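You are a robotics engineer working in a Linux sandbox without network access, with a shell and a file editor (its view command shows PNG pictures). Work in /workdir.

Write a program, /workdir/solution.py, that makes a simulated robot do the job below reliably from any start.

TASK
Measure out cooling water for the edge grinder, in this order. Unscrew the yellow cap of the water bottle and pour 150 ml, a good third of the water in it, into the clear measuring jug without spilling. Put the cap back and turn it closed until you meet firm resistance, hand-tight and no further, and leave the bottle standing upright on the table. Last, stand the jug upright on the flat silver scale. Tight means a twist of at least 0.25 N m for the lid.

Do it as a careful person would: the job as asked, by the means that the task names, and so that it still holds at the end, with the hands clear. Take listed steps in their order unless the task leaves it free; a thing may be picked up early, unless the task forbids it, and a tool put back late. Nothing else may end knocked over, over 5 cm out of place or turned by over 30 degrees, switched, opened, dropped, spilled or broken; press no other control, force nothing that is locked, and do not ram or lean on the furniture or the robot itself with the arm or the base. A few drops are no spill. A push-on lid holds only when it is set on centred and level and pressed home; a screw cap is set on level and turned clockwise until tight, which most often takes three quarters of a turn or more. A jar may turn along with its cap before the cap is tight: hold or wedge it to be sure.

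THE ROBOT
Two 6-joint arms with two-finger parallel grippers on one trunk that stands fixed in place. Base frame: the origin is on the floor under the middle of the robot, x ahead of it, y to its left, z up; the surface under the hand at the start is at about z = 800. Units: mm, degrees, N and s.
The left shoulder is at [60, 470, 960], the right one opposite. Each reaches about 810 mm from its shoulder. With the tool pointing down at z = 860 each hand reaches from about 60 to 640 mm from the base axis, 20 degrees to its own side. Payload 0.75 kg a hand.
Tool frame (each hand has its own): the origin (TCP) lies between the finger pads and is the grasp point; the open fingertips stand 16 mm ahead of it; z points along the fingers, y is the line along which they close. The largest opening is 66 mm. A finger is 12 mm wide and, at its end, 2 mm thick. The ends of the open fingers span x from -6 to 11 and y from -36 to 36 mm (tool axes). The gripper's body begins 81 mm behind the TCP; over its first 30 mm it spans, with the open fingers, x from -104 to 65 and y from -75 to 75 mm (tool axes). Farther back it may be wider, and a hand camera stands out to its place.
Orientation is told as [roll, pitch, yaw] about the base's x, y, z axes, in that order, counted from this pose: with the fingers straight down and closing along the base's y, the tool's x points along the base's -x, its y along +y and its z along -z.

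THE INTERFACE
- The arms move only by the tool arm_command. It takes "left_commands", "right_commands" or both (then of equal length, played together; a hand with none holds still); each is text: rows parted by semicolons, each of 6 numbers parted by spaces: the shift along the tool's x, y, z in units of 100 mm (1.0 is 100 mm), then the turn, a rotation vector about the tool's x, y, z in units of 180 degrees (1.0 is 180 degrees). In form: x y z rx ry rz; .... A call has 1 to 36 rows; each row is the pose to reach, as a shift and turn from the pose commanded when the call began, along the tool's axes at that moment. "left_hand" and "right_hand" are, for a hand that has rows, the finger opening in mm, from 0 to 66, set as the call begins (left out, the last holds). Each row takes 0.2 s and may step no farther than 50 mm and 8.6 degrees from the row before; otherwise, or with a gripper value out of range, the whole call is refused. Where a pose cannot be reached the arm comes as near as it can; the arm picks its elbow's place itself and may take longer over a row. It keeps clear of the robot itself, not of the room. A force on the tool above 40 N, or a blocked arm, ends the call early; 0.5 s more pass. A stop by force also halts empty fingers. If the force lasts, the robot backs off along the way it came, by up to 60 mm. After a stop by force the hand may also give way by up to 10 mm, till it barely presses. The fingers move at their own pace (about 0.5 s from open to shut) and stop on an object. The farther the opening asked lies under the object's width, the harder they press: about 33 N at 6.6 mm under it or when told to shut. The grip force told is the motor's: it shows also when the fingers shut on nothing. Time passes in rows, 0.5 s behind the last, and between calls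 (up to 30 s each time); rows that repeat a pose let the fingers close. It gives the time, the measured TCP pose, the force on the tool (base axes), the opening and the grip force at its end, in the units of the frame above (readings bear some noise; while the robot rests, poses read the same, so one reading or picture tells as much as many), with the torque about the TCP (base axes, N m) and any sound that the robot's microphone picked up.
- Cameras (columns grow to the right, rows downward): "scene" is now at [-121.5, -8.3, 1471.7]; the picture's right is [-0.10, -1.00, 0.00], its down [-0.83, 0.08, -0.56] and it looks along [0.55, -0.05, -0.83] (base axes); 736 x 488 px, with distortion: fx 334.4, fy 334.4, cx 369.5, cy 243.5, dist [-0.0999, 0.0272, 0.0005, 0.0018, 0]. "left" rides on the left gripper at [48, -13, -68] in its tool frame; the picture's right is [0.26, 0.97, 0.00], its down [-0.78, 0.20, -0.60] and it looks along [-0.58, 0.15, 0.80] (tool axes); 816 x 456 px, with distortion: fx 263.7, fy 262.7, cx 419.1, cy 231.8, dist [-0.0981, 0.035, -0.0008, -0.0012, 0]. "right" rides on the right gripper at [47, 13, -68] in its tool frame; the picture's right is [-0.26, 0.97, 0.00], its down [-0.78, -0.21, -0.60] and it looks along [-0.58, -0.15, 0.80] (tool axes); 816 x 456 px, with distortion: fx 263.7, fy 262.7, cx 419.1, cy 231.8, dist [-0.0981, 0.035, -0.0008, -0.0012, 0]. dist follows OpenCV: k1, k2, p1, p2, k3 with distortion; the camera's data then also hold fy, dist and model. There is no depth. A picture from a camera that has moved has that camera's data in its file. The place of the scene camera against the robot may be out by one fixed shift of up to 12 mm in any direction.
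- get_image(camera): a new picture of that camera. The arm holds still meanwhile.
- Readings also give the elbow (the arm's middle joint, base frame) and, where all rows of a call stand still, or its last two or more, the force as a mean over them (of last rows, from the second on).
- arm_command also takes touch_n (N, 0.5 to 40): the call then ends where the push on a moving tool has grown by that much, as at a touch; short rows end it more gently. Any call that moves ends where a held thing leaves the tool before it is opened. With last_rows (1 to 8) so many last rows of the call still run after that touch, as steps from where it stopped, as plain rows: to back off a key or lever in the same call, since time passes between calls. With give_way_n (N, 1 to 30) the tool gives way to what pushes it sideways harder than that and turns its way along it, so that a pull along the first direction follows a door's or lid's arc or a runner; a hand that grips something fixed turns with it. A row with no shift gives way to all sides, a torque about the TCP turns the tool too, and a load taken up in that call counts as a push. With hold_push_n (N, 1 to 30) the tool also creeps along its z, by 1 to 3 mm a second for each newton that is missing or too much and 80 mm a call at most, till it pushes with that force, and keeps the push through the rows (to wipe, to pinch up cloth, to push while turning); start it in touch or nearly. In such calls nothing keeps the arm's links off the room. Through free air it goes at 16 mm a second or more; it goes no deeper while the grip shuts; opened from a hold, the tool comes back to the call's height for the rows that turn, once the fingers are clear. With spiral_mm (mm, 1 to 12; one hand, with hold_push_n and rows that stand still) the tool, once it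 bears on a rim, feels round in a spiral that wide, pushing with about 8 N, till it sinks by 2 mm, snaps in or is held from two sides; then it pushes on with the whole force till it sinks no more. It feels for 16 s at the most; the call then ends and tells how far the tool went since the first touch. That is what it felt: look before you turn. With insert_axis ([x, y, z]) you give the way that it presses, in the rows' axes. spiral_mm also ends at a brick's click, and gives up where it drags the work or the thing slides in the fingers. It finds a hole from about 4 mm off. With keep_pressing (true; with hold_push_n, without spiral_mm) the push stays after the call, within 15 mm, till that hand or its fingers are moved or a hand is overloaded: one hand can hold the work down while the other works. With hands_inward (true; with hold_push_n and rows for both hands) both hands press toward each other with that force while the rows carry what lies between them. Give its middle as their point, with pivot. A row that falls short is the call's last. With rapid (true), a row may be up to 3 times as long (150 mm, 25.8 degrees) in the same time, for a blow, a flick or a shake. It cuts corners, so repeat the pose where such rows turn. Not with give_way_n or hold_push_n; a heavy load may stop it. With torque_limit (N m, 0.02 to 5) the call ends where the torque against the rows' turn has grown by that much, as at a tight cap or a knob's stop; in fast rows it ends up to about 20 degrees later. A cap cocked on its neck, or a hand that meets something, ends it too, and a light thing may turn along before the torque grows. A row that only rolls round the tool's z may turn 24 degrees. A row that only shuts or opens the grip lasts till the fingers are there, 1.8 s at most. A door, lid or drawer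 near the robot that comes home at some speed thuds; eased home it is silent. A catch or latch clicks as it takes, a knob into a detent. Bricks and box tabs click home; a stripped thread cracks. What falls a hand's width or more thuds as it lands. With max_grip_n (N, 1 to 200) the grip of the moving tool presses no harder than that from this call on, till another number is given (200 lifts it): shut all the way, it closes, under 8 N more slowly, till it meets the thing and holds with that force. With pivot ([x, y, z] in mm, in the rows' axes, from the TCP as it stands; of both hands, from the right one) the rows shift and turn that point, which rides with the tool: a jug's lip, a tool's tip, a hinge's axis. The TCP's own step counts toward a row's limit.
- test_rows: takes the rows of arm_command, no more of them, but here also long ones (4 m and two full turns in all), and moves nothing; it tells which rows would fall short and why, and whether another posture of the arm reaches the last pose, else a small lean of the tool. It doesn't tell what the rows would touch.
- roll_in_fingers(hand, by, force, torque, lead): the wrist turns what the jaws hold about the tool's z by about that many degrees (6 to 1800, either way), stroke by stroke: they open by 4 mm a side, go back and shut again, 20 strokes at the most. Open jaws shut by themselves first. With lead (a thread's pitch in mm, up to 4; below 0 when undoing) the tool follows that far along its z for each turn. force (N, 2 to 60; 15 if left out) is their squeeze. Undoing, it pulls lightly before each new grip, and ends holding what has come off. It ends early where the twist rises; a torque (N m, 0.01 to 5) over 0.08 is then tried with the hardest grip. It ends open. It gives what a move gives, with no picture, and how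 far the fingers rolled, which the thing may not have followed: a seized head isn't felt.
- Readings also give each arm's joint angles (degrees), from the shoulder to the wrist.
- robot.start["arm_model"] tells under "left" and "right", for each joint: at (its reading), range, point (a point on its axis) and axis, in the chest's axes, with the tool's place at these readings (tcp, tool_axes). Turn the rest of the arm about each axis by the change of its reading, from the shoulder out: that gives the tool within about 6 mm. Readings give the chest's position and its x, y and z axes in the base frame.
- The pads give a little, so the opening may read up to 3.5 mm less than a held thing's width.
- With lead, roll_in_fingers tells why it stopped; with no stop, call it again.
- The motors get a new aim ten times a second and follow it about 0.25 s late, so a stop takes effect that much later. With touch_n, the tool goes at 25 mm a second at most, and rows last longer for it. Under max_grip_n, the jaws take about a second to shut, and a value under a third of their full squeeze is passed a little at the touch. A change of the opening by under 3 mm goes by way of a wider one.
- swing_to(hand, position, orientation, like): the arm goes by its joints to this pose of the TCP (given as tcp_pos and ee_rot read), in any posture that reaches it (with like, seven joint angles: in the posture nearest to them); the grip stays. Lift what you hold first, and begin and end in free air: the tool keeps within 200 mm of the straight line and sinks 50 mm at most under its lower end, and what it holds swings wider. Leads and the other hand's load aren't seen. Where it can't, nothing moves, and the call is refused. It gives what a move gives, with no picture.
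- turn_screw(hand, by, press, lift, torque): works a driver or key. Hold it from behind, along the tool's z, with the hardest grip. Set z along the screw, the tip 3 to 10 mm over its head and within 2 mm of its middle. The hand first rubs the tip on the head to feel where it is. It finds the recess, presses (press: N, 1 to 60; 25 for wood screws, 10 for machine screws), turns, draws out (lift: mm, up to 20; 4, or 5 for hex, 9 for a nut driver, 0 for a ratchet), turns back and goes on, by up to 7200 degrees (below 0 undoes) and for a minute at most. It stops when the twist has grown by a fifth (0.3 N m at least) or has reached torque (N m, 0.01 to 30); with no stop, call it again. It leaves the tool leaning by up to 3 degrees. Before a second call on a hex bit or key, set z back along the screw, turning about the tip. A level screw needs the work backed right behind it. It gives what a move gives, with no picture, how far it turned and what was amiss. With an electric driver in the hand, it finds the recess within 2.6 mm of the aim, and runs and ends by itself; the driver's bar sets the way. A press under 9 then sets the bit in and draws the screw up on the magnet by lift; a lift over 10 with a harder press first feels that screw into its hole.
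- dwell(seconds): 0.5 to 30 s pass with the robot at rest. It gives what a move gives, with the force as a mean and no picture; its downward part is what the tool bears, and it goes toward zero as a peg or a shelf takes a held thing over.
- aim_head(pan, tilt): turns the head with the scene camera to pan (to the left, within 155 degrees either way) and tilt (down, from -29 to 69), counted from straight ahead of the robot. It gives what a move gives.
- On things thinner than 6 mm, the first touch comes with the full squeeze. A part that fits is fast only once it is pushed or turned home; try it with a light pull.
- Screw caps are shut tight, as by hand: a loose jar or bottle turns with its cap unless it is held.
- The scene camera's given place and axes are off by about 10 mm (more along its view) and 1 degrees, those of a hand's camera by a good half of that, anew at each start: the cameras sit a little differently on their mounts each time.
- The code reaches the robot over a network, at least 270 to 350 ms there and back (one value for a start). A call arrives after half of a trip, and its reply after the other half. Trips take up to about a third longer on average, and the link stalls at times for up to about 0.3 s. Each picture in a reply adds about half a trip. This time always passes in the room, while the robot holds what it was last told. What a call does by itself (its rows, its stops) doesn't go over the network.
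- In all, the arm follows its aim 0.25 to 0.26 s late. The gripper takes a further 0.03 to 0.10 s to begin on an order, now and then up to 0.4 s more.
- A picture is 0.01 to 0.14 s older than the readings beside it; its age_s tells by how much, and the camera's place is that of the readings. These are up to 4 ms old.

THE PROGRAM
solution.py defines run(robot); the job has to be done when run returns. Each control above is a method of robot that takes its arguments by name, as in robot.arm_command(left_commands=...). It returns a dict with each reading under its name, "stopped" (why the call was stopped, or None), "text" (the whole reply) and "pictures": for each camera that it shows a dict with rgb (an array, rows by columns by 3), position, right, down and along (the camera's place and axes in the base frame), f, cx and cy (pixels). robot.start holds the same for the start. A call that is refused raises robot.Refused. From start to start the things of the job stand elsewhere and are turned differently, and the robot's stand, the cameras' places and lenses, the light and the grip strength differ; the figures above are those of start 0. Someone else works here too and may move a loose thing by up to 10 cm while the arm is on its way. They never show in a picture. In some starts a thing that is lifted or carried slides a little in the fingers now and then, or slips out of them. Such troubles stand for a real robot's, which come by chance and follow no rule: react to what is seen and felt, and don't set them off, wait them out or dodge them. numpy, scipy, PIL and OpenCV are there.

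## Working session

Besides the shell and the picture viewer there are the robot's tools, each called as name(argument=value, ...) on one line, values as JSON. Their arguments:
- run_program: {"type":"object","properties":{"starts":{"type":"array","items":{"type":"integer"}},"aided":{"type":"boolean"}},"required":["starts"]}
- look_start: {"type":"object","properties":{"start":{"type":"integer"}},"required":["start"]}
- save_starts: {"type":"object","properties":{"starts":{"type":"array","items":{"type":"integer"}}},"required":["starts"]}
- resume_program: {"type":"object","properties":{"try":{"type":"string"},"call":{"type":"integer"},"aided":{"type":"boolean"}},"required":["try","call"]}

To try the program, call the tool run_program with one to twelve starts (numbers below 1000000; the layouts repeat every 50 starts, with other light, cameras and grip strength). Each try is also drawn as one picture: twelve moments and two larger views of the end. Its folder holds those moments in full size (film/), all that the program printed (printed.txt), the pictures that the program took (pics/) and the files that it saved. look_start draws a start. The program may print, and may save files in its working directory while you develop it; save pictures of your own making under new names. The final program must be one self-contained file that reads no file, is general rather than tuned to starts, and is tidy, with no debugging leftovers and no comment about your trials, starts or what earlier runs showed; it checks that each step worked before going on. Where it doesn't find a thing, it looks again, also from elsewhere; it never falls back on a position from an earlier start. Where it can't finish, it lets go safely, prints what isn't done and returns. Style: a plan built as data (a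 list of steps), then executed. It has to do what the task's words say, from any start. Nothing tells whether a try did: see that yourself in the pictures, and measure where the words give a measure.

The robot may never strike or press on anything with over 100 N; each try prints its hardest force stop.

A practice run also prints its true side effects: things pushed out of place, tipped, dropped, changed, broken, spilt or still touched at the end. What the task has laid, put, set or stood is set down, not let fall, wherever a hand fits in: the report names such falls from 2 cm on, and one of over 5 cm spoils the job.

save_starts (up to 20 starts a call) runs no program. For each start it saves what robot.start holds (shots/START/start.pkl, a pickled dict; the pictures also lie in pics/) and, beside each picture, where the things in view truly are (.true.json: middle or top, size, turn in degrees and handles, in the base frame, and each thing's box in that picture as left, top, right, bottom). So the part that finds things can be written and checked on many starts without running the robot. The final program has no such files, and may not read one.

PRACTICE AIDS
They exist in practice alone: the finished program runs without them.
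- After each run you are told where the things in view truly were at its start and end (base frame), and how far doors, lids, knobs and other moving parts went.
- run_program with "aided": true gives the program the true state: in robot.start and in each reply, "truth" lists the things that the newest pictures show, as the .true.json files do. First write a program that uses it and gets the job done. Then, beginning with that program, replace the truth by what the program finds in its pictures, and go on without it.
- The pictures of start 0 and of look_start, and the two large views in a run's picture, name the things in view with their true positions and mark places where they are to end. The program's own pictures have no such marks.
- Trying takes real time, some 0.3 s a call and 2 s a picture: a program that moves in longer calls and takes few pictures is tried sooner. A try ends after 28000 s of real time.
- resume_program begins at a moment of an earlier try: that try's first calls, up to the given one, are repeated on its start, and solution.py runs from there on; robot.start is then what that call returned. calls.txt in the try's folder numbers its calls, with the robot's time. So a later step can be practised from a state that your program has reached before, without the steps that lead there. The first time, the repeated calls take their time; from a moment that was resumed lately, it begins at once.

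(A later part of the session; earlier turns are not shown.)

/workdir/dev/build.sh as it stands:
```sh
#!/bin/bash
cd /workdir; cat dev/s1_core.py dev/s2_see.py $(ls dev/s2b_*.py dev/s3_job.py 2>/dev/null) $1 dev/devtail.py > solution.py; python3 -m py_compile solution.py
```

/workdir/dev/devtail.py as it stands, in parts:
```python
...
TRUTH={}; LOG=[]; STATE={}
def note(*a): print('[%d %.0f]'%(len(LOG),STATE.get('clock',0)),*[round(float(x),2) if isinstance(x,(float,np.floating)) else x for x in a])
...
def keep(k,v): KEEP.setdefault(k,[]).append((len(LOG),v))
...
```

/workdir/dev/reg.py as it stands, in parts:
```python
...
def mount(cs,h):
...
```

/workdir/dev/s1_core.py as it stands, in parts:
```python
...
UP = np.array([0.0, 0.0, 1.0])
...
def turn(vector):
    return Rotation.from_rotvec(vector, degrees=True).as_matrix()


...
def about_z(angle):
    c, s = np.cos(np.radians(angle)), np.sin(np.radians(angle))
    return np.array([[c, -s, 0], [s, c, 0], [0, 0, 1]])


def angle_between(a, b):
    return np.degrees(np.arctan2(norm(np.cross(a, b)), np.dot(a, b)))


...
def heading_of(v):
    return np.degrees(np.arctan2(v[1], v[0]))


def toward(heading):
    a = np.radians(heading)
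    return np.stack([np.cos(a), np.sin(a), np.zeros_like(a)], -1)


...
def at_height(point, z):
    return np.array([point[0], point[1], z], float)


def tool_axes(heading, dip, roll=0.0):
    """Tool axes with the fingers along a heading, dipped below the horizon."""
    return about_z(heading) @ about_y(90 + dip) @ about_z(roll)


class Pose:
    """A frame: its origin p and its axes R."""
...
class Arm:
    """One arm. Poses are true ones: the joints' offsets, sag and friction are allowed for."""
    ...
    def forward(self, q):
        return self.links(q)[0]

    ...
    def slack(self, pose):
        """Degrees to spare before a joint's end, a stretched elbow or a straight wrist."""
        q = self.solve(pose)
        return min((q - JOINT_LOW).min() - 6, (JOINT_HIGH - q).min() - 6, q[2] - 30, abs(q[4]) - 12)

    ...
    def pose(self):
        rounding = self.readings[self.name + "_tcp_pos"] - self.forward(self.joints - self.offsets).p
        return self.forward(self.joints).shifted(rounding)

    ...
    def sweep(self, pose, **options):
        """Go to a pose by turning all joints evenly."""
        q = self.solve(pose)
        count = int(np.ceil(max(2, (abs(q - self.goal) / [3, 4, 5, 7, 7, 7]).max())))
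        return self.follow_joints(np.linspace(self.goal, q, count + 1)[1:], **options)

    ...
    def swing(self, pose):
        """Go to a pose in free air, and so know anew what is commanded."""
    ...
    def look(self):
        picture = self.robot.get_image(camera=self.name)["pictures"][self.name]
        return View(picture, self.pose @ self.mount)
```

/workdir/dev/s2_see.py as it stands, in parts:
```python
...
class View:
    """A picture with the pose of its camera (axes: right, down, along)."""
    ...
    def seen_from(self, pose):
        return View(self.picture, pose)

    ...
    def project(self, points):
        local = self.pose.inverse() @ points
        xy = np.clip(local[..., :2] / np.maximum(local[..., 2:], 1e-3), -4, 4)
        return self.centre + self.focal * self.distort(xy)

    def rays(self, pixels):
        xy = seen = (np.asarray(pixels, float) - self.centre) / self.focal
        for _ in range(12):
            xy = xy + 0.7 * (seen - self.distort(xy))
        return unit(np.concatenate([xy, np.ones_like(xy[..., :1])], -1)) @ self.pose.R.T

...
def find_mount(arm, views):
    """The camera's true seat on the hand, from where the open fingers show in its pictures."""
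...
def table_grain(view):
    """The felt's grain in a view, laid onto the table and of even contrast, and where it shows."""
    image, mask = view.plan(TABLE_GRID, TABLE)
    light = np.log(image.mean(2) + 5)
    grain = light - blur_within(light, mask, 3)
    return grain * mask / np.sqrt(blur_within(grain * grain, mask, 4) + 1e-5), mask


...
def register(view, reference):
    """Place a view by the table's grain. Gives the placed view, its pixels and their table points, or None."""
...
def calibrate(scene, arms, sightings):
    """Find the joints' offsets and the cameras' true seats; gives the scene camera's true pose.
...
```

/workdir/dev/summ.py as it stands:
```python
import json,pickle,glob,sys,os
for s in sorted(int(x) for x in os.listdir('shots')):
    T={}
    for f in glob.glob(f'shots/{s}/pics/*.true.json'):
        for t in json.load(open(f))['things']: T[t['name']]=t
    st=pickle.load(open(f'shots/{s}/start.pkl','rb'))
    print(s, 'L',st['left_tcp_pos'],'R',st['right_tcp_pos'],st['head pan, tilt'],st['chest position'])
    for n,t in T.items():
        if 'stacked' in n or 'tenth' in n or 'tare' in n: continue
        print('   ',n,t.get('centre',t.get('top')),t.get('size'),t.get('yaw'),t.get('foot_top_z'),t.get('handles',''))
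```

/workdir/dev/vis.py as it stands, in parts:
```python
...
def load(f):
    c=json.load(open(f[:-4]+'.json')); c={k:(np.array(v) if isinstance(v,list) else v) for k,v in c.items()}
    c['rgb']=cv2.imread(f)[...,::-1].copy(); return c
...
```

resume_program(try="008_start0", call=85, aided=true)

```text
start 0: the program ran to its end; ended at 316 s after 24 calls; force stops 0; side effects: water is still touched; picture: runs/009_start0/film.png
truly, at the start (base frame, mm): water bottle middle [448.0, 159.0, 906.0], turned 11.0 degrees; measuring jug middle [475.0, -30.0, 872.0], turned 0.0 degrees; bench scale pan top [408.0, -190.0, 818.0], turned -90.0 degrees; lid middle [448.0, 159.0, 1010.0], turned 10.0 degrees; bench scale tare button middle [304.0, -245.0, 819.0], slid to -0.0 (shut 0.0, open 2.0); bench scale middle [390.0, -190.0, 809.0], turned -90.0 degrees; top square of the stack middle [625.0, 316.0, 973.0], turned -89.0 degrees; stacked glass square middle [627.0, 315.0, 968.0], turned -90.0 degrees; stacked glass square middle [624.0, 317.0, 963.0], turned -90.0 degrees; stacked glass square middle [624.0, 316.0, 958.0], turned -90.0 degrees; stacked glass square middle [624.0, 314.0, 953.0], turned -89.0 degrees; stacked glass square middle [624.0, 315.0, 948.0], turned -89.0 degrees; stacked glass square middle [624.0, 316.0, 943.0], turned -89.0 degrees; stacked glass square middle [622.0, 315.0, 938.0], turned -89.0 degrees; stacked glass square middle [623.0, 316.0, 933.0], turned -89.0 degrees; tenth square from the top of the stack middle [623.0, 316.0, 928.0], turned -89.0 degrees
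truly, at the end (base frame, mm): water bottle middle [292.0, -83.0, 1009.0], turned -16.0 degrees; measuring jug middle [475.0, -30.0, 872.0], turned 0.0 degrees; bench scale pan top [408.0, -190.0, 818.0], turned -90.0 degrees; lid middle [295.0, -85.0, 1112.0], turned 28.0 degrees; bench scale middle [390.0, -190.0, 809.0], turned -90.0 degrees; bench scale tare button middle [304.0, -245.0, 819.0], slid to -0.0 (shut 0.0, open 2.0); first square of the single glass strip middle [252.0, -347.0, 802.0], turned -91.0 degrees; second square of the single glass strip middle [361.0, -349.0, 802.0], turned -91.0 degrees; third square of the single glass strip middle [470.0, -351.0, 802.0], turned -91.0 degrees; fourth square of the single glass strip middle [579.0, -352.0, 802.0], turned -91.0 degrees
truly, parts that move: bench scale tare button slides from 0 (shut) to 2 (open) mm: -0 at the start, -0 to -0 on the way, -0 at the end
[296.0, -86.0, 1017.0], 'yaw': -16.0, 'tilt': 0, 'foot_top_z': [911.0, 1124.0]}
[7 177] regrip q6 -97.3 Mz -0.01 0.04 z 1125.37 1014.04 Fz -4.5
[8 179]    > arm_command ['stopped in row 4 (right hand): the torque grew by the amount asked; the commanded pose is now the measured one']
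[8 179] stopped in row 4 (right hand): the torque grew by the amount asked; the commanded pose is now the measured one q6 -93.6 Mz -0.12 0.03 z 1125.46 1014.34 Fz -0.3
[9 179]   TRUE {'name': 'lid', 'centre': [294.0, -84.0, 1121.0], 'yaw': 37.0, 'tilt': 1, 'foot_top_z': [1114.0, 1128.0]}
[9 179]   TRUE {'name': 'water bottle', 'centre': [292.0, -83.0, 1018.0], 'yaw': -16.0, 'tilt': 1, 'foot_top_z': [911.0, 1125.0]}
[10 181] +2 q6 -93.3 Mz 0.32 -0.19 z 1125.37 1014.14 Fz -1.1
[11 182] +2 q6 -92.1 Mz 0.51 -0.42 z 1125.27 1014.04 Fz 0.2
[12 183] +2 q6 -90.0 Mz 0.51 -0.43 z 1125.18 1014.04 Fz 0.4
[13 184] +2 q6 -88.1 Mz 0.49 -0.4 z 1124.28 1012.84 Fz -0.7
[14 186] +2 q6 -86.1 Mz 0.58 -0.48 z 1123.99 1012.54 Fz -2.1
[15 187] +2 q6 -84.4 Mz 0.52 -0.41 z 1123.49 1012.34 Fz -0.1
[16 187]   TRUE {'name': 'lid', 'centre': [294.0, -84.0, 1119.0], 'yaw': 28.0, 'tilt': 1, 'foot_top_z': [1112.0, 1126.0]}
[16 187]   TRUE {'name': 'water bottle', 'centre': [291.0, -83.0, 1016.0], 'yaw': -16.0, 'tilt': 1, 'foot_top_z': [909.0, 1123.0]}
[18 191]  right [ 287.8  -89.2 1167.9] err [ 0.  -0.1 -0.4] [0. 0. 0.] q [ 59.  28.  27.   0. 124. -82.] F [-11.8 -17.3 -14.3] [0.13, -0.13, 0.0] w 50.4 0.0
[18 191]  left [ 299.4 -108.9 1011.3] err [-0.  -0.1 -2.6] [-0.   1.1  0.1] q [ 67.  27. 101.  -0. -37.   1.] F [-1.1  2.4 -2.3] [-0.45, -0.22, -0.03] w 52.3 27.4
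[19 212] [-0.8, 2.1, -3.1] [-0.23, -0.1, 0.03] [-2.3, -4.2, -1.7] [ 299.9 -108.5 1008.1] [ 289.4  -88.9 1168.4]
[20 232] [-1.1, 1.3, -4.1] [-0.14, -0.02, -0.01] [-2.2, -1.6, -1.0] [ 300.1 -108.5 1006.4] [ 289.9  -88.5 1167.2]
[21 253] [-0.6, 1.1, -3.3] [-0.1, -0.04, -0.01] [-0.8, -1.7, -0.3] [ 300.3 -108.4 1005.8] [ 290.3  -88.5 1166.5]
[22 274] [-0.6, 1.1, -3.2] [-0.12, -0.02, 0.01] [-1.0, -1.7, -0.1] [ 300.3 -108.4 1005.3] [ 290.4  -88.4 1166.1]
[23 295] [-1.3, 0.7, -3.2] [-0.11, -0.02, -0.03] [-0.6, 0.9, -0.2] [ 300.3 -108.5 1004.8] [ 290.5  -88.3 1165.8]
[24 316] [0.1, 0.2, -4.1] [-0.08, -0.01, 0.01] [-0.2, 0.3, -0.3] [ 300.3 -108.5 1004.6] [ 290.6  -88.2 1165.6]
[24 316] left [-0.06, 2.26, 0.91, -0.17, 0.86, 0.85] [0.0, 1.41, 0.34, -0.0, 0.31, 0.0]
[24 316] right [0.0, 0.46, 1.11, -0.05, -0.66, -66.64] [0.0, 1.33, 0.31, -0.01, 0.12, 0.0]
cpu 0
```

```bash
cd /workdir && head -6 runs/009_start0/printed.txt | cut -c1-200; python3 -c "
import pickle
L,K=pickle.load(open('runs/009_start0/log.pkl','rb'))
print(L[-1]['text'])
for l in L[-6:]: print([x for x in l['text'].split('\n') if 'mean' in x])
print(L[-1]['state'].keys())
"
```

```text
[1 165] 100 q6 -58.1 Mz 0.06 -0.12 z 1126.51 1013.74 Fz -3.5
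[2 168] 200 q6 42.1 Mz -0.01 -0.03 z 1124.93 1013.44 Fz -3.6
[3 170] 260 q6 100.9 Mz 0.41 -0.29 z 1124.3 1013.24 Fz -3.6
[4 170]   TRUE {'name': 'lid', 'centre': [296.0, -87.0, 1121.0], 'yaw': 40.0, 'tilt': 0, 'foot_top_z': [1114.0, 1128.0]}
[4 170]   TRUE {'name': 'water bottle', 'centre': [296.0, -86.0, 1017.0], 'yaw': -16.0, 'tilt': 0, 'foot_top_z': [911.0, 1124.0]}
[7 177] regrip q6 -97.3 Mz -0.01 0.04 z 1125.37 1014.04 Fz -4.5
clock: 315.9
left_tcp_pos: [305.2, -108.0, 998.2]
left_ee_rot: [-11.4, -86.0, -56.0]
left_contact_force: [0.1, 0.2, -4.1]
left_mean force: [-0.11, 0.21, -3.94]
left_moment: [-0.08, -0.01, 0.01]
left_gripper_width: 52.3
left_finger_force: 26.9
left_joint angles: [66.9, 27.9, 0.0, 100.3, -0.9, -34.3, 1.5]
left_elbow: [135.9, 293.0, 1197.1]
right_tcp_pos: [289.1, -81.3, 1167.5]
right_ee_rot: [-2.7, -1.0, 146.3]
right_contact_force: [-0.2, 0.3, -0.3]
right_mean force: [-0.24, -0.42, -0.21]
right_moment: [0.0, 0.0, -0.02]
right_gripper_width: 50.4
right_finger_force: 0.1
right_joint angles: [59.1, 28.7, 0.0, 26.1, 0.9, 122.4, -86.7]
right_elbow: [161.0, -301.0, 1194.0]
chest position: [0.1, -0.1, 960.1]
chest axes: [[1.0, 0.0, 0.0], [0.0, 1.0, 0.0], [0.0, 0.0, 1.0]]
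head pan, tilt: [3.0, 47.0]
['left_mean force: [-0.91, 2.28, -2.35]', 'right_mean force: [-4.62, -6.88, -5.03]']
['left_mean force: [-0.61, 1.63, -2.8]', 'right_mean force: [-1.81, -3.04, -1.49]']
['left_mean force: [-0.33, 0.99, -3.24]', 'right_mean force: [-1.04, -1.82, -0.85]']
['left_mean force: [-0.18, 0.56, -3.53]', 'right_mean force: [-0.62, -1.14, -0.47]']
['left_mean force: [-0.16, 0.38, -3.84]', 'right_mean force: [-0.42, -0.67, -0.36]']
['left_mean force: [-0.11, 0.21, -3.94]', 'right_mean force: [-0.24, -0.42, -0.21]']
dict_keys(['clock', 'left_tcp_pos', 'left_ee_rot', 'left_contact_force', 'left_moment', 'left_gripper_width', 'left_finger_force', 'left_joint angles', 'left_elbow', 'right_tcp_pos', 'right_ee_rot', 'right_contact_force', 'right_moment', 'right_gripper_width', 'right_finger_force', 'right_joint angles', 'right_elbow', 'left_mean force', 'right_mean force'])
```

```bash
cd /workdir
cat dev/t8.py dev/vis.py; python3 dev/summ.py | cut -c1-170
```

```text
from reg import *
def rim(a): 
    d=np.pi-np.abs((a+np.pi)%(2*np.pi)-np.pi); return 59.2+12*np.exp(-(d/np.radians(19))**2)
RS=1.5
K=[]
g=np.arange(-54,55)*RS; X,Y=np.meshgrid(g,g,indexing='ij')
for yaw in range(0,360,15):
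    d=np.hypot(X,Y)-rim(np.arctan2(Y,X)-np.radians(yaw)); K.append(np.exp(-d*d/2/1.**2).astype(np.float32))
xx,yy=np.meshgrid(200+np.arange(400)*RS,-300+np.arange(500)*RS,indexing='ij')
for s,off in ((19,(-7,-12)),(12,(1,-15)),(4,(2,6))):
    C,out,T=pickle.load(open(f'dev/ba_006_start{s}.pkl','rb')); T={t['name']:t for t in T}; j=T['measuring jug']; ax=np.array(j['centre'])-[off[0],off[1],0]-Rz(j['yaw'])[:,0]*15.5
    Ms=[]
    for c in C:
        im3=ortho(c,[200,-300,945.5],[0,RS/2,0],[RS/2,0,0],1000,800).astype(np.float32).clip(0); im3=cv2.GaussianBlur(im3,(0,0),.8)[::2,::2]; im=im3.mean(2)
        ok=cv2.erode(((im>62)&(im3.max(2)<250)).astype(np.uint8),np.ones((7,7),np.uint8)).astype(np.float32); L=np.log(im+5)
        b=lambda a,s:cv2.GaussianBlur(a*ok,(0,0),s)/(cv2.GaussianBlur(ok,(0,0),s)+1e-3)
        def nz(d,s):
            for k in range(2): d=np.clip(d/(1.25*b(abs(d),s)+1e-5),-3,3)
            return d*ok
        l=np.log(im3+4); ch=b(l[...,1]-.6*l[...,0]-.4*l[...,2],2); gx,gy=np.gradient(ch); vx,vy=c['position'][0]-xx,c['position'][1]-yy; gv=((gx*vx+gy*vy)/np.hypot(vx,vy)).astype(np.float32)
        Ms.append((nz(L-b(L,1.5),10),nz(gv-b(gv,8),14),ok))
    def score(idx,w):
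        M=sum(Ms[i][0]*w[0]+Ms[i][1]*w[1] for i in idx); N=sum(Ms[i][2] for i in idx); n=cv2.filter2D(N,-1,K[0],borderType=0).clip(0)
        Z=np.array([cv2.filter2D(M,-1,k,borderType=0) for k in K])/np.sqrt(n+100); Z/=Z[:,n>200].std(); Zm=Z.max(0)
        near=np.hypot(xx-ax[0],yy-ax[1])
        k=np.unravel_index((Z*(near<12)).argmax(),Z.shape)
        return (Zm[near<12].max(),Zm[near>25].max(),(k[0]*15-j['yaw']+180)%360-180),n[k[1:]]/K[0].sum()
    for w in[(1,0),(0,1),(1,.6)]:
        r={i:score([i],w) for i in range(1,len(C),2)}; m=lambda h:np.mean([np.r_[v[0][:2],abs(v[0][2])<16] for i,v in r.items() if v[1]>.6 and out[i-1]['h']==h],0)
        print(s,w,'scene',np.array(score([0],w)[0]),'left',m('left'),'right',m('right'),'all',np.array(score([0,2,4,6,8,19,21,23,25],w)[0]))
import numpy as np, cv2, json
def load(f):
    c=json.load(open(f[:-4]+'.json')); c={k:(np.array(v) if isinstance(v,list) else v) for k,v in c.items()}
    c['rgb']=cv2.imread(f)[...,::-1].copy(); return c
def proj(c,P):
    P=np.asarray(P,float)-c['position']; z=P@c['along']; x=P@c['right']/z; y=P@c['down']/z
    k1,k2,p1,p2,k3=c['dist']; r2=x*x+y*y; g=1+k1*r2+k2*r2*r2
    return np.stack([c['cx']+c['f']*(x*g+2*p1*x*y+p2*(r2+2*x*x)),c['cy']+c['fy']*(y*g+p1*(r2+2*y*y)+2*p2*x*y)],-1)
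def rays(c,uv):
    K=np.array([[c['f'],0,c['cx']],[0,c['fy'],c['cy']],[0,0,1]])
    n=cv2.undistortPointsIter(np.array(uv,float).reshape(-1,1,2),K,np.array(c['dist'],float),None,None,(3,50,1e-9)).reshape(-1,2)
    d=n[:,:1]*c['right']+n[:,1:]*c['down']+c['along']; return d/np.linalg.norm(d,axis=1,keepdims=True)
def ortho(c,o,ex,ey,w,h):
    u,v=np.meshgrid(np.arange(w),np.arange(h)); P=np.array(o)+u[...,None]*np.array(ex)+v[...,None]*np.array(ey)
    m=proj(c,P).astype(np.float32); m[((P-c['position'])@c['along'])<1]=-9
    return cv2.remap(c['rgb'],m[...,0],m[...,1],cv2.INTER_CUBIC)
def circ(o,r,n=48):
    a=np.linspace(0,2*np.pi,n); return np.array(o)+r*np.stack([np.cos(a),np.sin(a),0*a],-1)
0 L [303.3, 183.7, 1151.2] R [273.7, -95.5, 1151.1] [-5.5, 56.1] [0.1, -0.1, 960.1]
    water bottle [448.0, 159.0, 906.0] [64.0, 64.0, 213.0] 11.0 [800.0, 1013.0] 
    measuring jug [475.0, -30.0, 872.0] [173.0, 120.0, 145.0] 0.0 [800.0, 945.0] [[555.0, -30.0, 880.0]]
    bench scale pan [408.0, -190.0, 818.0] [146.0, 140.0] -90.0 None 
    lid [448.0, 159.0, 1010.0] [32.0, 32.0, 13.0] 10.0 [1003.0, 1016.0] 
    bench scale [390.0, -190.0, 809.0] [170.0, 220.0, 18.0] -90.0 [800.0, 818.0] 
    top square of the stack [625.0, 316.0, 973.0] [109.0, 109.0, 5.0] -89.0 [970.0, 976.0] 
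1 L [287.7, 208.0, 1152.8] R [300.3, -470.0, 1158.5] [-5.6, 46.9] [0.0, 0.1, 959.9]
    water bottle [362.0, 245.0, 906.0] [64.0, 64.0, 213.0] -38.0 [800.0, 1013.0] 
    measuring jug [611.0, 102.0, 872.0] [173.0, 120.0, 145.0] -26.0 [800.0, 945.0] [[683.0, 66.0, 880.0]]
    bench scale pan [458.0, -90.0, 818.0] [146.0, 140.0] -90.0 None 
    lid [362.0, 245.0, 1010.0] [32.0, 32.0, 13.0] -38.0 [1003.0, 1016.0] 
    single glass square [308.0, -417.0, 802.0] [109.0, 109.0, 5.0] -83.0 [800.0, 805.0] 
    first square of the single glass strip [302.0, -247.0, 802.0] [109.0, 109.0, 5.0] -91.0 [800.0, 805.0] 
    second square of the single glass strip [411.0, -249.0, 802.0] [109.0, 109.0, 5.0] -91.0 [800.0, 805.0] 
2 L [306.8, 285.0, 1174.2] R [300.4, -469.7, 1158.3] [15.2, 44.8] [0.2, -0.1, 960.1]
    water bottle [331.0, 135.0, 906.0] [64.0, 64.0, 213.0] -97.0 [800.0, 1013.0] 
    measuring jug [507.0, 205.0, 872.0] [173.0, 120.0, 145.0] 144.0 [800.0, 945.0] [[442.0, 252.0, 880.0]]
    bench scale pan [408.0, -90.0, 818.0] [146.0, 140.0] -90.0 None 
    lid [331.0, 135.0, 1010.0] [32.0, 32.0, 13.0] -97.0 [1003.0, 1016.0] 
    single glass square [258.0, -417.0, 802.0] [109.0, 109.0, 5.0] -83.0 [800.0, 805.0] 
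    top square of the stack [625.0, 416.0, 973.0] [109.0, 109.0, 5.0] -89.0 [970.0, 976.0] 
    first square of the single glass strip [252.0, -247.0, 802.0] [109.0, 109.0, 5.0] -91.0 [800.0, 805.0] 
3 L [293.5, 199.3, 1151.5] R [280.8, -74.7, 1150.7] [-2.0, 52.1] [-0.0, -0.0, 960.1]
    water bottle [347.0, 116.0, 906.0] [64.0, 64.0, 213.0] 135.0 [800.0, 1013.0] 
    measuring jug [514.0, 53.0, 872.0] [173.0, 120.0, 145.0] -61.0 [800.0, 945.0] [[553.0, -17.0, 880.0]]
    bench scale pan [408.0, -190.0, 818.0] [146.0, 140.0] -90.0 None 
    lid [347.0, 116.0, 1010.0] [32.0, 32.0, 13.0] 135.0 [1003.0, 1016.0] 
    bench scale [390.0, -190.0, 809.0] [170.0, 220.0, 18.0] -90.0 [800.0, 818.0] 
    top square of the stack [625.0, 316.0, 973.0] [109.0, 109.0, 5.0] -89.0 [970.0, 976.0] 
4 L [306.6, 178.7, 1151.9] R [270.9, -103.5, 1151.5] [9.4, 44.7] [0.1, 0.1, 959.9]
    water bottle [435.0, 17.0, 906.0] [64.0, 64.0, 213.0] 15.0 [800.0, 1013.0] 
    measuring jug [567.0, 116.0, 872.0] [173.0, 120.0, 145.0] 84.0 [800.0, 945.0] [[575.0, 196.0, 880.0]]
    bench scale pan [408.0, -140.0, 818.0] [146.0, 140.0] -90.0 None 
    lid [435.0, 17.0, 1010.0] [32.0, 32.0, 13.0] 15.0 [1003.0, 1016.0] 
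    bench scale [390.0, -140.0, 809.0] [170.0, 220.0, 18.0] -90.0 [800.0, 818.0] 
    first square of the single glass strip [252.0, -297.0, 802.0] [109.0, 109.0, 5.0] -91.0 [800.0, 805.0] 
    second square of the single glass strip [361.0, -299.0, 802.0] [109.0, 109.0, 5.0] -91.0 [800.0, 805.0] 
    top square of the stack [625.0, 365.0, 973.0] [109.0, 109.0, 5.0] -89.0 [970.0, 976.0] 
5 L [259.8, 128.8, 1150.9] R [260.6, -127.1, 1151.5] [9.4, 47.6] [0.1, -0.1, 960.0]
    water bottle [386.0, 106.0, 906.0] [64.0, 64.0, 213.0] 173.0 [800.0, 1013.0] 
    measuring jug [523.0, -16.0, 872.0] [173.0, 120.0, 145.0] -1.0 [800.0, 945.0] [[603.0, -18.0, 880.0]]
    bench scale pan [408.0, -190.0, 818.0] [146.0, 140.0] -90.0 None 
    lid [386.0, 106.0, 1010.0] [32.0, 32.0, 13.0] 173.0 [1003.0, 1016.0] 
    bench scale [390.0, -190.0, 809.0] [170.0, 220.0, 18.0] -90.0 [800.0, 818.0] 
    first square of the single glass strip [252.0, -347.0, 802.0] [109.0, 109.0, 5.0] -91.0 [800.0, 805.0] 
    second square of the single glass strip [361.0, -349.0, 802.0] [109.0, 109.0, 5.0] -91.0 [800.0, 805.0] 
    top square of the stack [625.0, 315.0, 973.0] [109.0, 109.0, 5.0] -89.0 [970.0, 976.0] 
6 L [264.3, 120.7, 1150.8] R [266.4, -115.2, 1172.3] [10.3, 54.0] [0.1, 0.1, 960.0]
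    water bottle [393.0, 96.0, 906.0] [64.0, 64.0, 213.0] -84.0 [800.0, 1013.0] 
    measuring jug [513.0, -64.0, 872.0] [173.0, 120.0, 145.0] -5.0 [800.0, 945.0] [[593.0, -71.0, 880.0]]
    bench scale pan [408.0, -240.0, 818.0] [146.0, 140.0] -90.0 None 
    lid [393.0, 96.0, 1010.0] [32.0, 32.0, 13.0] -84.0 [1003.0, 1016.0] 
    bench scale [390.0, -240.0, 809.0] [170.0, 220.0, 18.0] -90.0 [800.0, 818.0] 
    top square of the stack [625.0, 265.0, 973.0] [109.0, 109.0, 5.0] -89.0 [970.0, 976.0] 
7 L [295.1, 196.4, 1151.9] R [281.8, -70.7, 1151.1] [0.7, 47.3] [-0.0, 0.1, 960.0]
    water bottle [427.0, 190.0, 906.0] [64.0, 64.0, 213.0] -100.0 [800.0, 1013.0] 
    measuring jug [414.0, 41.0, 872.0] [173.0, 120.0, 145.0] -179.0 [800.0, 945.0] [[334.0, 39.0, 880.0]]
    bench scale pan [458.0, -140.0, 818.0] [146.0, 140.0] -90.0 None 
    lid [427.0, 190.0, 1010.0] [32.0, 32.0, 13.0] -100.0 [1003.0, 1016.0] 
    bench scale [440.0, -140.0, 809.0] [170.0, 220.0, 18.0] -90.0 [800.0, 818.0] 
    first square of the single glass strip [302.0, -297.0, 802.0] [109.0, 109.0, 5.0] -91.0 [800.0, 805.0] 
    second square of the single glass strip [411.0, -299.0, 802.0] [109.0, 109.0, 5.0] -91.0 [800.0, 805.0] 
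8 L [310.5, 171.3, 1151.7] R [300.2, -470.1, 1158.3] [-7.0, 51.5] [0.0, -0.1, 960.0]
    water bottle [426.0, 183.0, 906.0] [64.0, 64.0, 213.0] -159.0 [800.0, 1013.0] 
    measuring jug [592.0, 70.0, 872.0] [173.0, 120.0, 145.0] -19.0 [800.0, 945.0] [[668.0, 44.0, 880.0]]
    bench scale pan [408.0, -140.0, 818.0] [146.0, 140.0] -90.0 None 
    lid [426.0, 183.0, 1010.0] [32.0, 32.0, 13.0] -159.0 [1003.0, 1016.0] 
    single glass square [258.0, -467.0, 802.0] [109.0, 109.0, 5.0] -83.0 [800.0, 805.0] 
    first square of the single glass strip [252.0, -297.0, 802.0] [109.0, 109.0, 5.0] -91.0 [800.0, 805.0] 
    second square of the single glass strip [361.0, -299.0, 802.0] [109.0, 109.0, 5.0] -91.0 [800.0, 805.0] 
    top square of the stack [625.0, 366.0, 973.0] [109.0, 109.0, 5.0] -89.0 [970.0, 976.0] 
    third square of the single glass strip [470.0, -301.0, 802.0] [109.0, 109.0, 5.0] -91.0 [800.0, 805.0] 
9 L [301.1, 187.6, 1151.6] R [300.3, -470.5, 1158.0] [0.1, 36.1] [0.2, -0.1, 960.1]
    water bottle [505.0, 205.0, 906.0] [64.0, 64.0, 213.0] 167.0 [800.0, 1013.0] 
    measuring jug [475.0, 20.0, 872.0] [173.0, 120.0, 145.0] 0.0 [800.0, 945.0] [[555.0, 20.0, 880.0]]
    bench scale pan [408.0, -140.0, 818.0] [146.0, 140.0] -90.0 None 
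    lid [505.0, 205.0, 1010.0] [32.0, 32.0, 13.0] 166.0 [1003.0, 1016.0] 
    single glass square [258.0, -467.0, 802.0] [109.0, 109.0, 5.0] -83.0 [800.0, 805.0] 
    first square of the single glass strip [252.0, -297.0, 802.0] [109.0, 109.0, 5.0] -91.0 [800.0, 805.0] 
    second square of the single glass strip [361.0, -299.0, 802.0] [109.0, 109.0, 5.0] -91.0 [800.0, 805.0] 
    top square of the stack [625.0, 366.0, 973.0] [109.0, 109.0, 5.0] -89.0 [970.0, 976.0] 
10 L [275.3, 223.5, 1151.9] R [300.7, -470.6, 1158.3] [-2.1, 47.8] [-0.1, 0.3, 959.9]
    water bottle [343.0, 173.0, 906.0] [64.0, 64.0, 213.0] 21.0 [800.0, 1013.0] 
    measuring jug [596.0, 97.0, 872.0] [173.0, 120.0, 145.0] -16.0 [800.0, 945.0] [[673.0, 75.0, 880.0]]
    bench scale pan [408.0, -90.0, 818.0] [146.0, 140.0] -90.0 None 
    lid [343.0, 173.0, 1010.0] [32.0, 32.0, 13.0] 21.0 [1003.0, 1016.0] 
    single glass square [258.0, -417.0, 802.0] [109.0, 109.0, 5.0] -83.0 [800.0, 805.0] 
    first square of the single glass strip [252.0, -247.0, 802.0] [109.0, 109.0, 5.0] -91.0 [800.0, 805.0] 
    second square of the single glass strip [361.0, -249.0, 802.0] [109.0, 109.0, 5.0] -91.0 [800.0, 805.0] 
    first square of the left glass strip [506.0, -588.0, 802.0] [109.0, 109.0, 5.0] -90.0 [800.0, 805.0] 
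    top square of the stack [625.0, 416.0, 973.0] [109.0, 109.0, 5.0] -89.0 [970.0, 976.0] 
11 L [271.8, 102.3, 1151.5] R [253.4, -140.9, 1151.6] [-3.9, 41.3] [-0.0, -0.0, 960.1]
    water bottle [322.0, 18.0, 906.0] [64.0, 64.0, 213.0] -142.0 [800.0, 1013.0] 
    measuring jug [562.0, 17.0, 872.0] [173.0, 120.0, 145.0] -21.0 [800.0, 945.0] [[636.0, -13.0, 880.0]]
    bench scale pan [408.0, -190.0, 818.0] [146.0, 140.0] -90.0 None 
    lid [322.0, 18.0, 1010.0] [32.0, 32.0, 13.0] -142.0 [1003.0, 1016.0] 
    bench scale [390.0, -190.0, 809.0] [170.0, 220.0, 18.0] -90.0 [800.0, 818.0] 
    first square of the single glass strip [252.0, -347.0, 802.0] [109.0, 109.0, 5.0] -91.0 [800.0, 805.0] 
    second square of the single glass strip [361.0, -349.0, 802.0] [109.0, 109.0, 5.0] -91.0 [800.0, 805.0] 
12 L [287.3, 208.2, 1151.5] R [300.6, -469.6, 1158.2] [14.7, 56.1] [-0.0, -0.1, 960.0]
    water bottle [400.0, 242.0, 906.0] [64.0, 64.0, 213.0] 9.0 [800.0, 1013.0] 
    measuring jug [430.0, 91.0, 872.0] [173.0, 120.0, 145.0] 176.0 [800.0, 945.0] [[350.0, 96.0, 880.0]]
    bench scale pan [408.0, -90.0, 818.0] [146.0, 140.0] -90.0 None 
    lid [400.0, 242.0, 1010.0] [32.0, 32.0, 13.0] 9.0 [1003.0, 1016.0] 
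    single glass square [258.0, -417.0, 802.0] [109.0, 109.0, 5.0] -83.0 [800.0, 805.0] 
    first square of the single glass strip [252.0, -247.0, 802.0] [109.0, 109.0, 5.0] -91.0 [800.0, 805.0] 
    second square of the single glass strip [361.0, -249.0, 802.0] [109.0, 109.0, 5.0] -91.0 [800.0, 805.0] 
    first square of the left glass strip [506.0, -588.0, 802.0] [109.0, 109.0, 5.0] -90.0 [800.0, 805.0] 
    top square of the stack [625.0, 416.0, 973.0] [109.0, 109.0, 5.0] -89.0 [970.0, 976.0] 
13 L [292.6, 200.1, 1151.8] R [276.9, -85.9, 1150.8] [10.8, 37.9] [0.2, 0.0, 960.1]
    water bottle [436.0, 160.0, 906.0] [64.0, 64.0, 213.0] -141.0 [800.0, 1013.0] 
    measuring jug [558.0, 24.0, 872.0] [173.0, 120.0, 145.0] -179.0 [800.0, 945.0] [[478.0, 23.0, 880.0]]
    bench scale pan [458.0, -140.0, 818.0] [146.0, 140.0] -90.0 None 
    lid [436.0, 160.0, 1010.0] [32.0, 32.0, 13.0] -141.0 [1003.0, 1016.0] 
    bench scale [440.0, -140.0, 809.0] [170.0, 220.0, 18.0] -90.0 [800.0, 818.0] 
    first square of the single glass strip [302.0, -297.0, 802.0] [109.0, 109.0, 5.0] -91.0 [800.0, 805.0] 
    second square of the single glass strip [411.0, -299.0, 802.0] [109.0, 109.0, 5.0] -91.0 [800.0, 805.0] 
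14 L [297.3, 192.9, 1151.8] R [300.6, -469.9, 1158.0] [4.9, 52.6] [0.0, -0.1, 960.0]
    water bottle [494.0, 195.0, 906.0] [64.0, 64.0, 213.0] -23.0 [800.0, 1013.0] 
    measuring jug [475.0, 20.0, 872.0] [173.0, 120.0, 145.0] 0.0 [800.0, 945.0] [[555.0, 20.0, 880.0]]
    bench scale pan [408.0, -140.0, 818.0] [146.0, 140.0] -90.0 None 
    lid [494.0, 195.0, 1010.0] [32.0, 32.0, 13.0] -23.0 [1003.0, 1016.0] 
    single glass square [258.0, -467.0, 802.0] [109.0, 109.0, 5.0] -83.0 [800.0, 805.0] 
    first square of the single glass strip [252.0, -297.0, 802.0] [109.0, 109.0, 5.0] -91.0 [800.0, 805.0] 
    second square of the single glass strip [361.0, -299.0, 802.0] [109.0, 109.0, 5.0] -91.0 [800.0, 805.0] 
    top square of the stack [625.0, 366.0, 973.0] [109.0, 109.0, 5.0] -89.0 [970.0, 976.0] 
    third square of the single glass strip [470.0, -301.0, 802.0] [109.0, 109.0, 5.0] -91.0 [800.0, 805.0] 
15 L [301.9, 290.4, 1152.0] R [300.5, -469.9, 1158.6] [14.2, 52.7] [-0.4, -0.1, 960.0]
    water bottle [499.0, 280.0, 906.0] [64.0, 64.0, 213.0] 64.0 [800.0, 1013.0] 
    measuring jug [567.0, 114.0, 872.0] [173.0, 120.0, 145.0] 41.0 [800.0, 945.0] [[628.0, 166.0, 880.0]]
    bench scale pan [408.0, -90.0, 818.0] [146.0, 140.0] -90.0 None 
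    lid [499.0, 280.0, 1010.0] [32.0, 32.0, 13.0] 64.0 [1003.0, 1016.0] 
    single glass square [258.0, -417.0, 802.0] [109.0, 109.0, 5.0] -83.0 [800.0, 805.0] 
    top square of the stack [625.0, 416.0, 973.0] [109.0, 109.0, 5.0] -89.0 [970.0, 976.0] 
16 L [254.8, 139.5, 1151.6] R [300.3, -470.2, 1158.1] [1.0, 45.5] [-0.1, -0.1, 959.9]
    water bottle [479.0, 151.0, 906.0] [64.0, 64.0, 213.0] 79.0 [800.0, 1013.0] 
    measuring jug [459.0, 26.0, 872.0] [173.0, 120.0, 145.0] 4.0 [800.0, 945.0] [[539.0, 31.0, 880.0]]
    bench scale pan [408.0, -140.0, 818.0] [146.0, 140.0] -90.0 None 
    lid [479.0, 151.0, 1010.0] [32.0, 32.0, 13.0] 79.0 [1003.0, 1016.0] 
    single glass square [258.0, -467.0, 802.0] [109.0, 109.0, 5.0] -83.0 [800.0, 805.0] 
    first square of the single glass strip [252.0, -297.0, 802.0] [109.0, 109.0, 5.0] -91.0 [800.0, 805.0] 
    second square of the single glass strip [361.0, -299.0, 802.0] [109.0, 109.0, 5.0] -91.0 [800.0, 805.0] 
    third square of the single glass strip [470.0, -301.0, 802.0] [109.0, 109.0, 5.0] -91.0 [800.0, 805.0] 
    first square of the left glass strip [506.0, -638.0, 802.0] [109.0, 109.0, 5.0] -90.0 [800.0, 805.0] 
17 L [269.2, 109.3, 1151.3] R [265.1, -118.1, 1151.2] [-4.8, 39.5] [0.1, 0.0, 960.1]
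    water bottle [358.0, 74.0, 906.0] [64.0, 64.0, 213.0] -104.0 [800.0, 1013.0] 
    measuring jug [535.0, 52.0, 872.0] [173.0, 120.0, 145.0] -4.0 [800.0, 945.0] [[615.0, 47.0, 880.0]]
    bench scale pan [408.0, -140.0, 818.0] [146.0, 140.0] -90.0 None 
    lid [358.0, 74.0, 1010.0] [32.0, 32.0, 13.0] -104.0 [1003.0, 1016.0] 
    bench scale [390.0, -140.0, 809.0] [170.0, 220.0, 18.0] -90.0 [800.0, 818.0] 
    first square of the single glass strip [252.0, -297.0, 802.0] [109.0, 109.0, 5.0] -91.0 [800.0, 805.0] 
    second square of the single glass strip [361.0, -299.0, 802.0] [109.0, 109.0, 5.0] -91.0 [800.0, 805.0] 
    third square of the single glass strip [470.0, -301.0, 802.0] [109.0, 109.0, 5.0] -91.0 [800.0, 805.0] 
18 L [295.3, 296.6, 1152.6] R [300.3, -470.4, 1158.6] [3.6, 59.1] [0.1, 0.1, 960.2]
    water bottle [332.0, 252.0, 906.0] [64.0, 64.0, 213.0] 135.0 [800.0, 1013.0] 
    measuring jug [330.0, 112.0, 872.0] [173.0, 120.0, 145.0] -172.0 [800.0, 945.0] [[250.0, 101.0, 880.0]]
    bench scale pan [408.0, -140.0, 818.0] [146.0, 140.0] -90.0 None 
    lid [332.0, 252.0, 1010.0] [32.0, 32.0, 13.0] 134.0 [1003.0, 1016.0] 
    single glass square [258.0, -467.0, 802.0] [109.0, 109.0, 5.0] -83.0 [800.0, 805.0] 
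    top square of the stack [625.0, 366.0, 973.0] [109.0, 109.0, 5.0] -89.0 [970.0, 976.0] 
    first square of the single glass strip [252.0, -297.0, 802.0] [109.0, 109.0, 5.0] -91.0 [800.0, 805.0] 
    second square of the single glass strip [361.0, -299.0, 802.0] [109.0, 109.0, 5.0] -91.0 [800.0, 805.0] 
19 L [309.2, 282.3, 1152.6] R [300.5, -469.7, 1158.6] [19.4, 45.3] [-0.1, 0.0, 959.9]
    water bottle [398.0, 252.0, 906.0] [64.0, 64.0, 213.0] -144.0 [800.0, 1013.0] 
    measuring jug [528.0, 149.0, 872.0] [173.0, 120.0, 145.0] 82.0 [800.0, 945.0] [[540.0, 229.0, 880.0]]
    bench scale pan [408.0, -90.0, 818.0] [146.0, 140.0] -90.0 None 
    lid [398.0, 252.0, 1010.0] [32.0, 32.0, 13.0] -144.0 [1003.0, 1016.0] 
    single glass square [258.0, -417.0, 802.0] [109.0, 109.0, 5.0] -83.0 [800.0, 805.0] 
    top square of the stack [625.0, 416.0, 973.0] [109.0, 109.0, 5.0] -89.0 [970.0, 976.0] 
```

```bash
cd /workdir && cat > dev/x7.py <<'E'


def facing(arm,target,eye):
    d=target-eye; R=tool_axes(heading_of(d),angle_between(d,UP)-90+9); return Pose(eye-R@arm.mount.p,R)
def main(robot):
    rd=dict(robot.start); L,R=arms=[Arm(robot,rd,n) for n in('left','right')]
    for a in arms: a.swing(Pose([300,-a.side*480,1160],tool_axes(0,90)))
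    robot.aim_head(pan=3,tilt=47); ps=[robot.get_image(camera='scene')['pictures']['scene'] for k in range(2)]
    scene=View(dict(ps[0],rgb=np.mean([p['rgb'] for p in ps],0))); ref=table_grain(scene); S=[]; ALL=[]
    for a in arms:
        V=[]
        for hd,r,z,lean,dip,roll in [(25,380,1170,-20,70,-25),(45,480,1150,15,85,40),(62,420,1130,20,55,-10),(45,330,1120,0,100,0)]:
            hd*=a.side; a.sweep(Pose(at_height(a.shoulder+toward(hd)*r,z),about_z(hd)@turn([-lean*a.side,0,0])@tool_axes(0,dip,roll*a.side))); V.append((a.look(),a.joints,a.pose))
        a.mount=find_mount(a,[v[0] for v in V])
        for v,q,p in V:
            g=register(v.seen_from(p@a.mount),ref); ALL.append((a,v,q))
            if g: k=np.linspace(0,len(g[1])-1,40).astype(int); S.append((a,q,g[0].rays(g[1][k])@g[0].pose.R,scene.project(g[2][k])))
        if a is L: a.sweep(Pose([300,380,1160],tool_axes(-20,60)))
    scene=scene.seen_from(calibrate(scene,arms,S)); note(len(S))
    def kv(tag,v): keep('views',(tag,{k:(np.round(x).astype(np.uint8) if k=='rgb' else x) for k,x in v.picture.items()},v.pose.p,v.pose.R,dict(TRUTH)))
    kv('scene',scene)
    for a,v,q in ALL: kv(a.name,v.seen_from(a.forward(q+a.offsets)@a.mount))
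    j=TRUTH['measuring jug']; t=at_height(j['centre']-15.5*toward(j['yaw']),945)
    for az,el in[(-25,30),(-20,50),(0,70),(0,45),(0,25),(20,55),(25,35),(45,25)]:
        for d in(260,300,340,400,460,520):
            p=facing(R,t,t+d*(toward(heading_of(R.shoulder-t)+az)*np.cos(np.radians(el))+UP*np.sin(np.radians(el))))
            if R.slack(p)>0 and min(p.p[2]-15,(p@R.mount.p)[2]-30)>1040:
                R.sweep(p); kv((az,el,d),R.look()); break
    kv('scene2',View(robot.get_image(camera='scene')['pictures']['scene'],scene.pose))
E
dev/build.sh dev/x7.py
```

```text
(no output)
```

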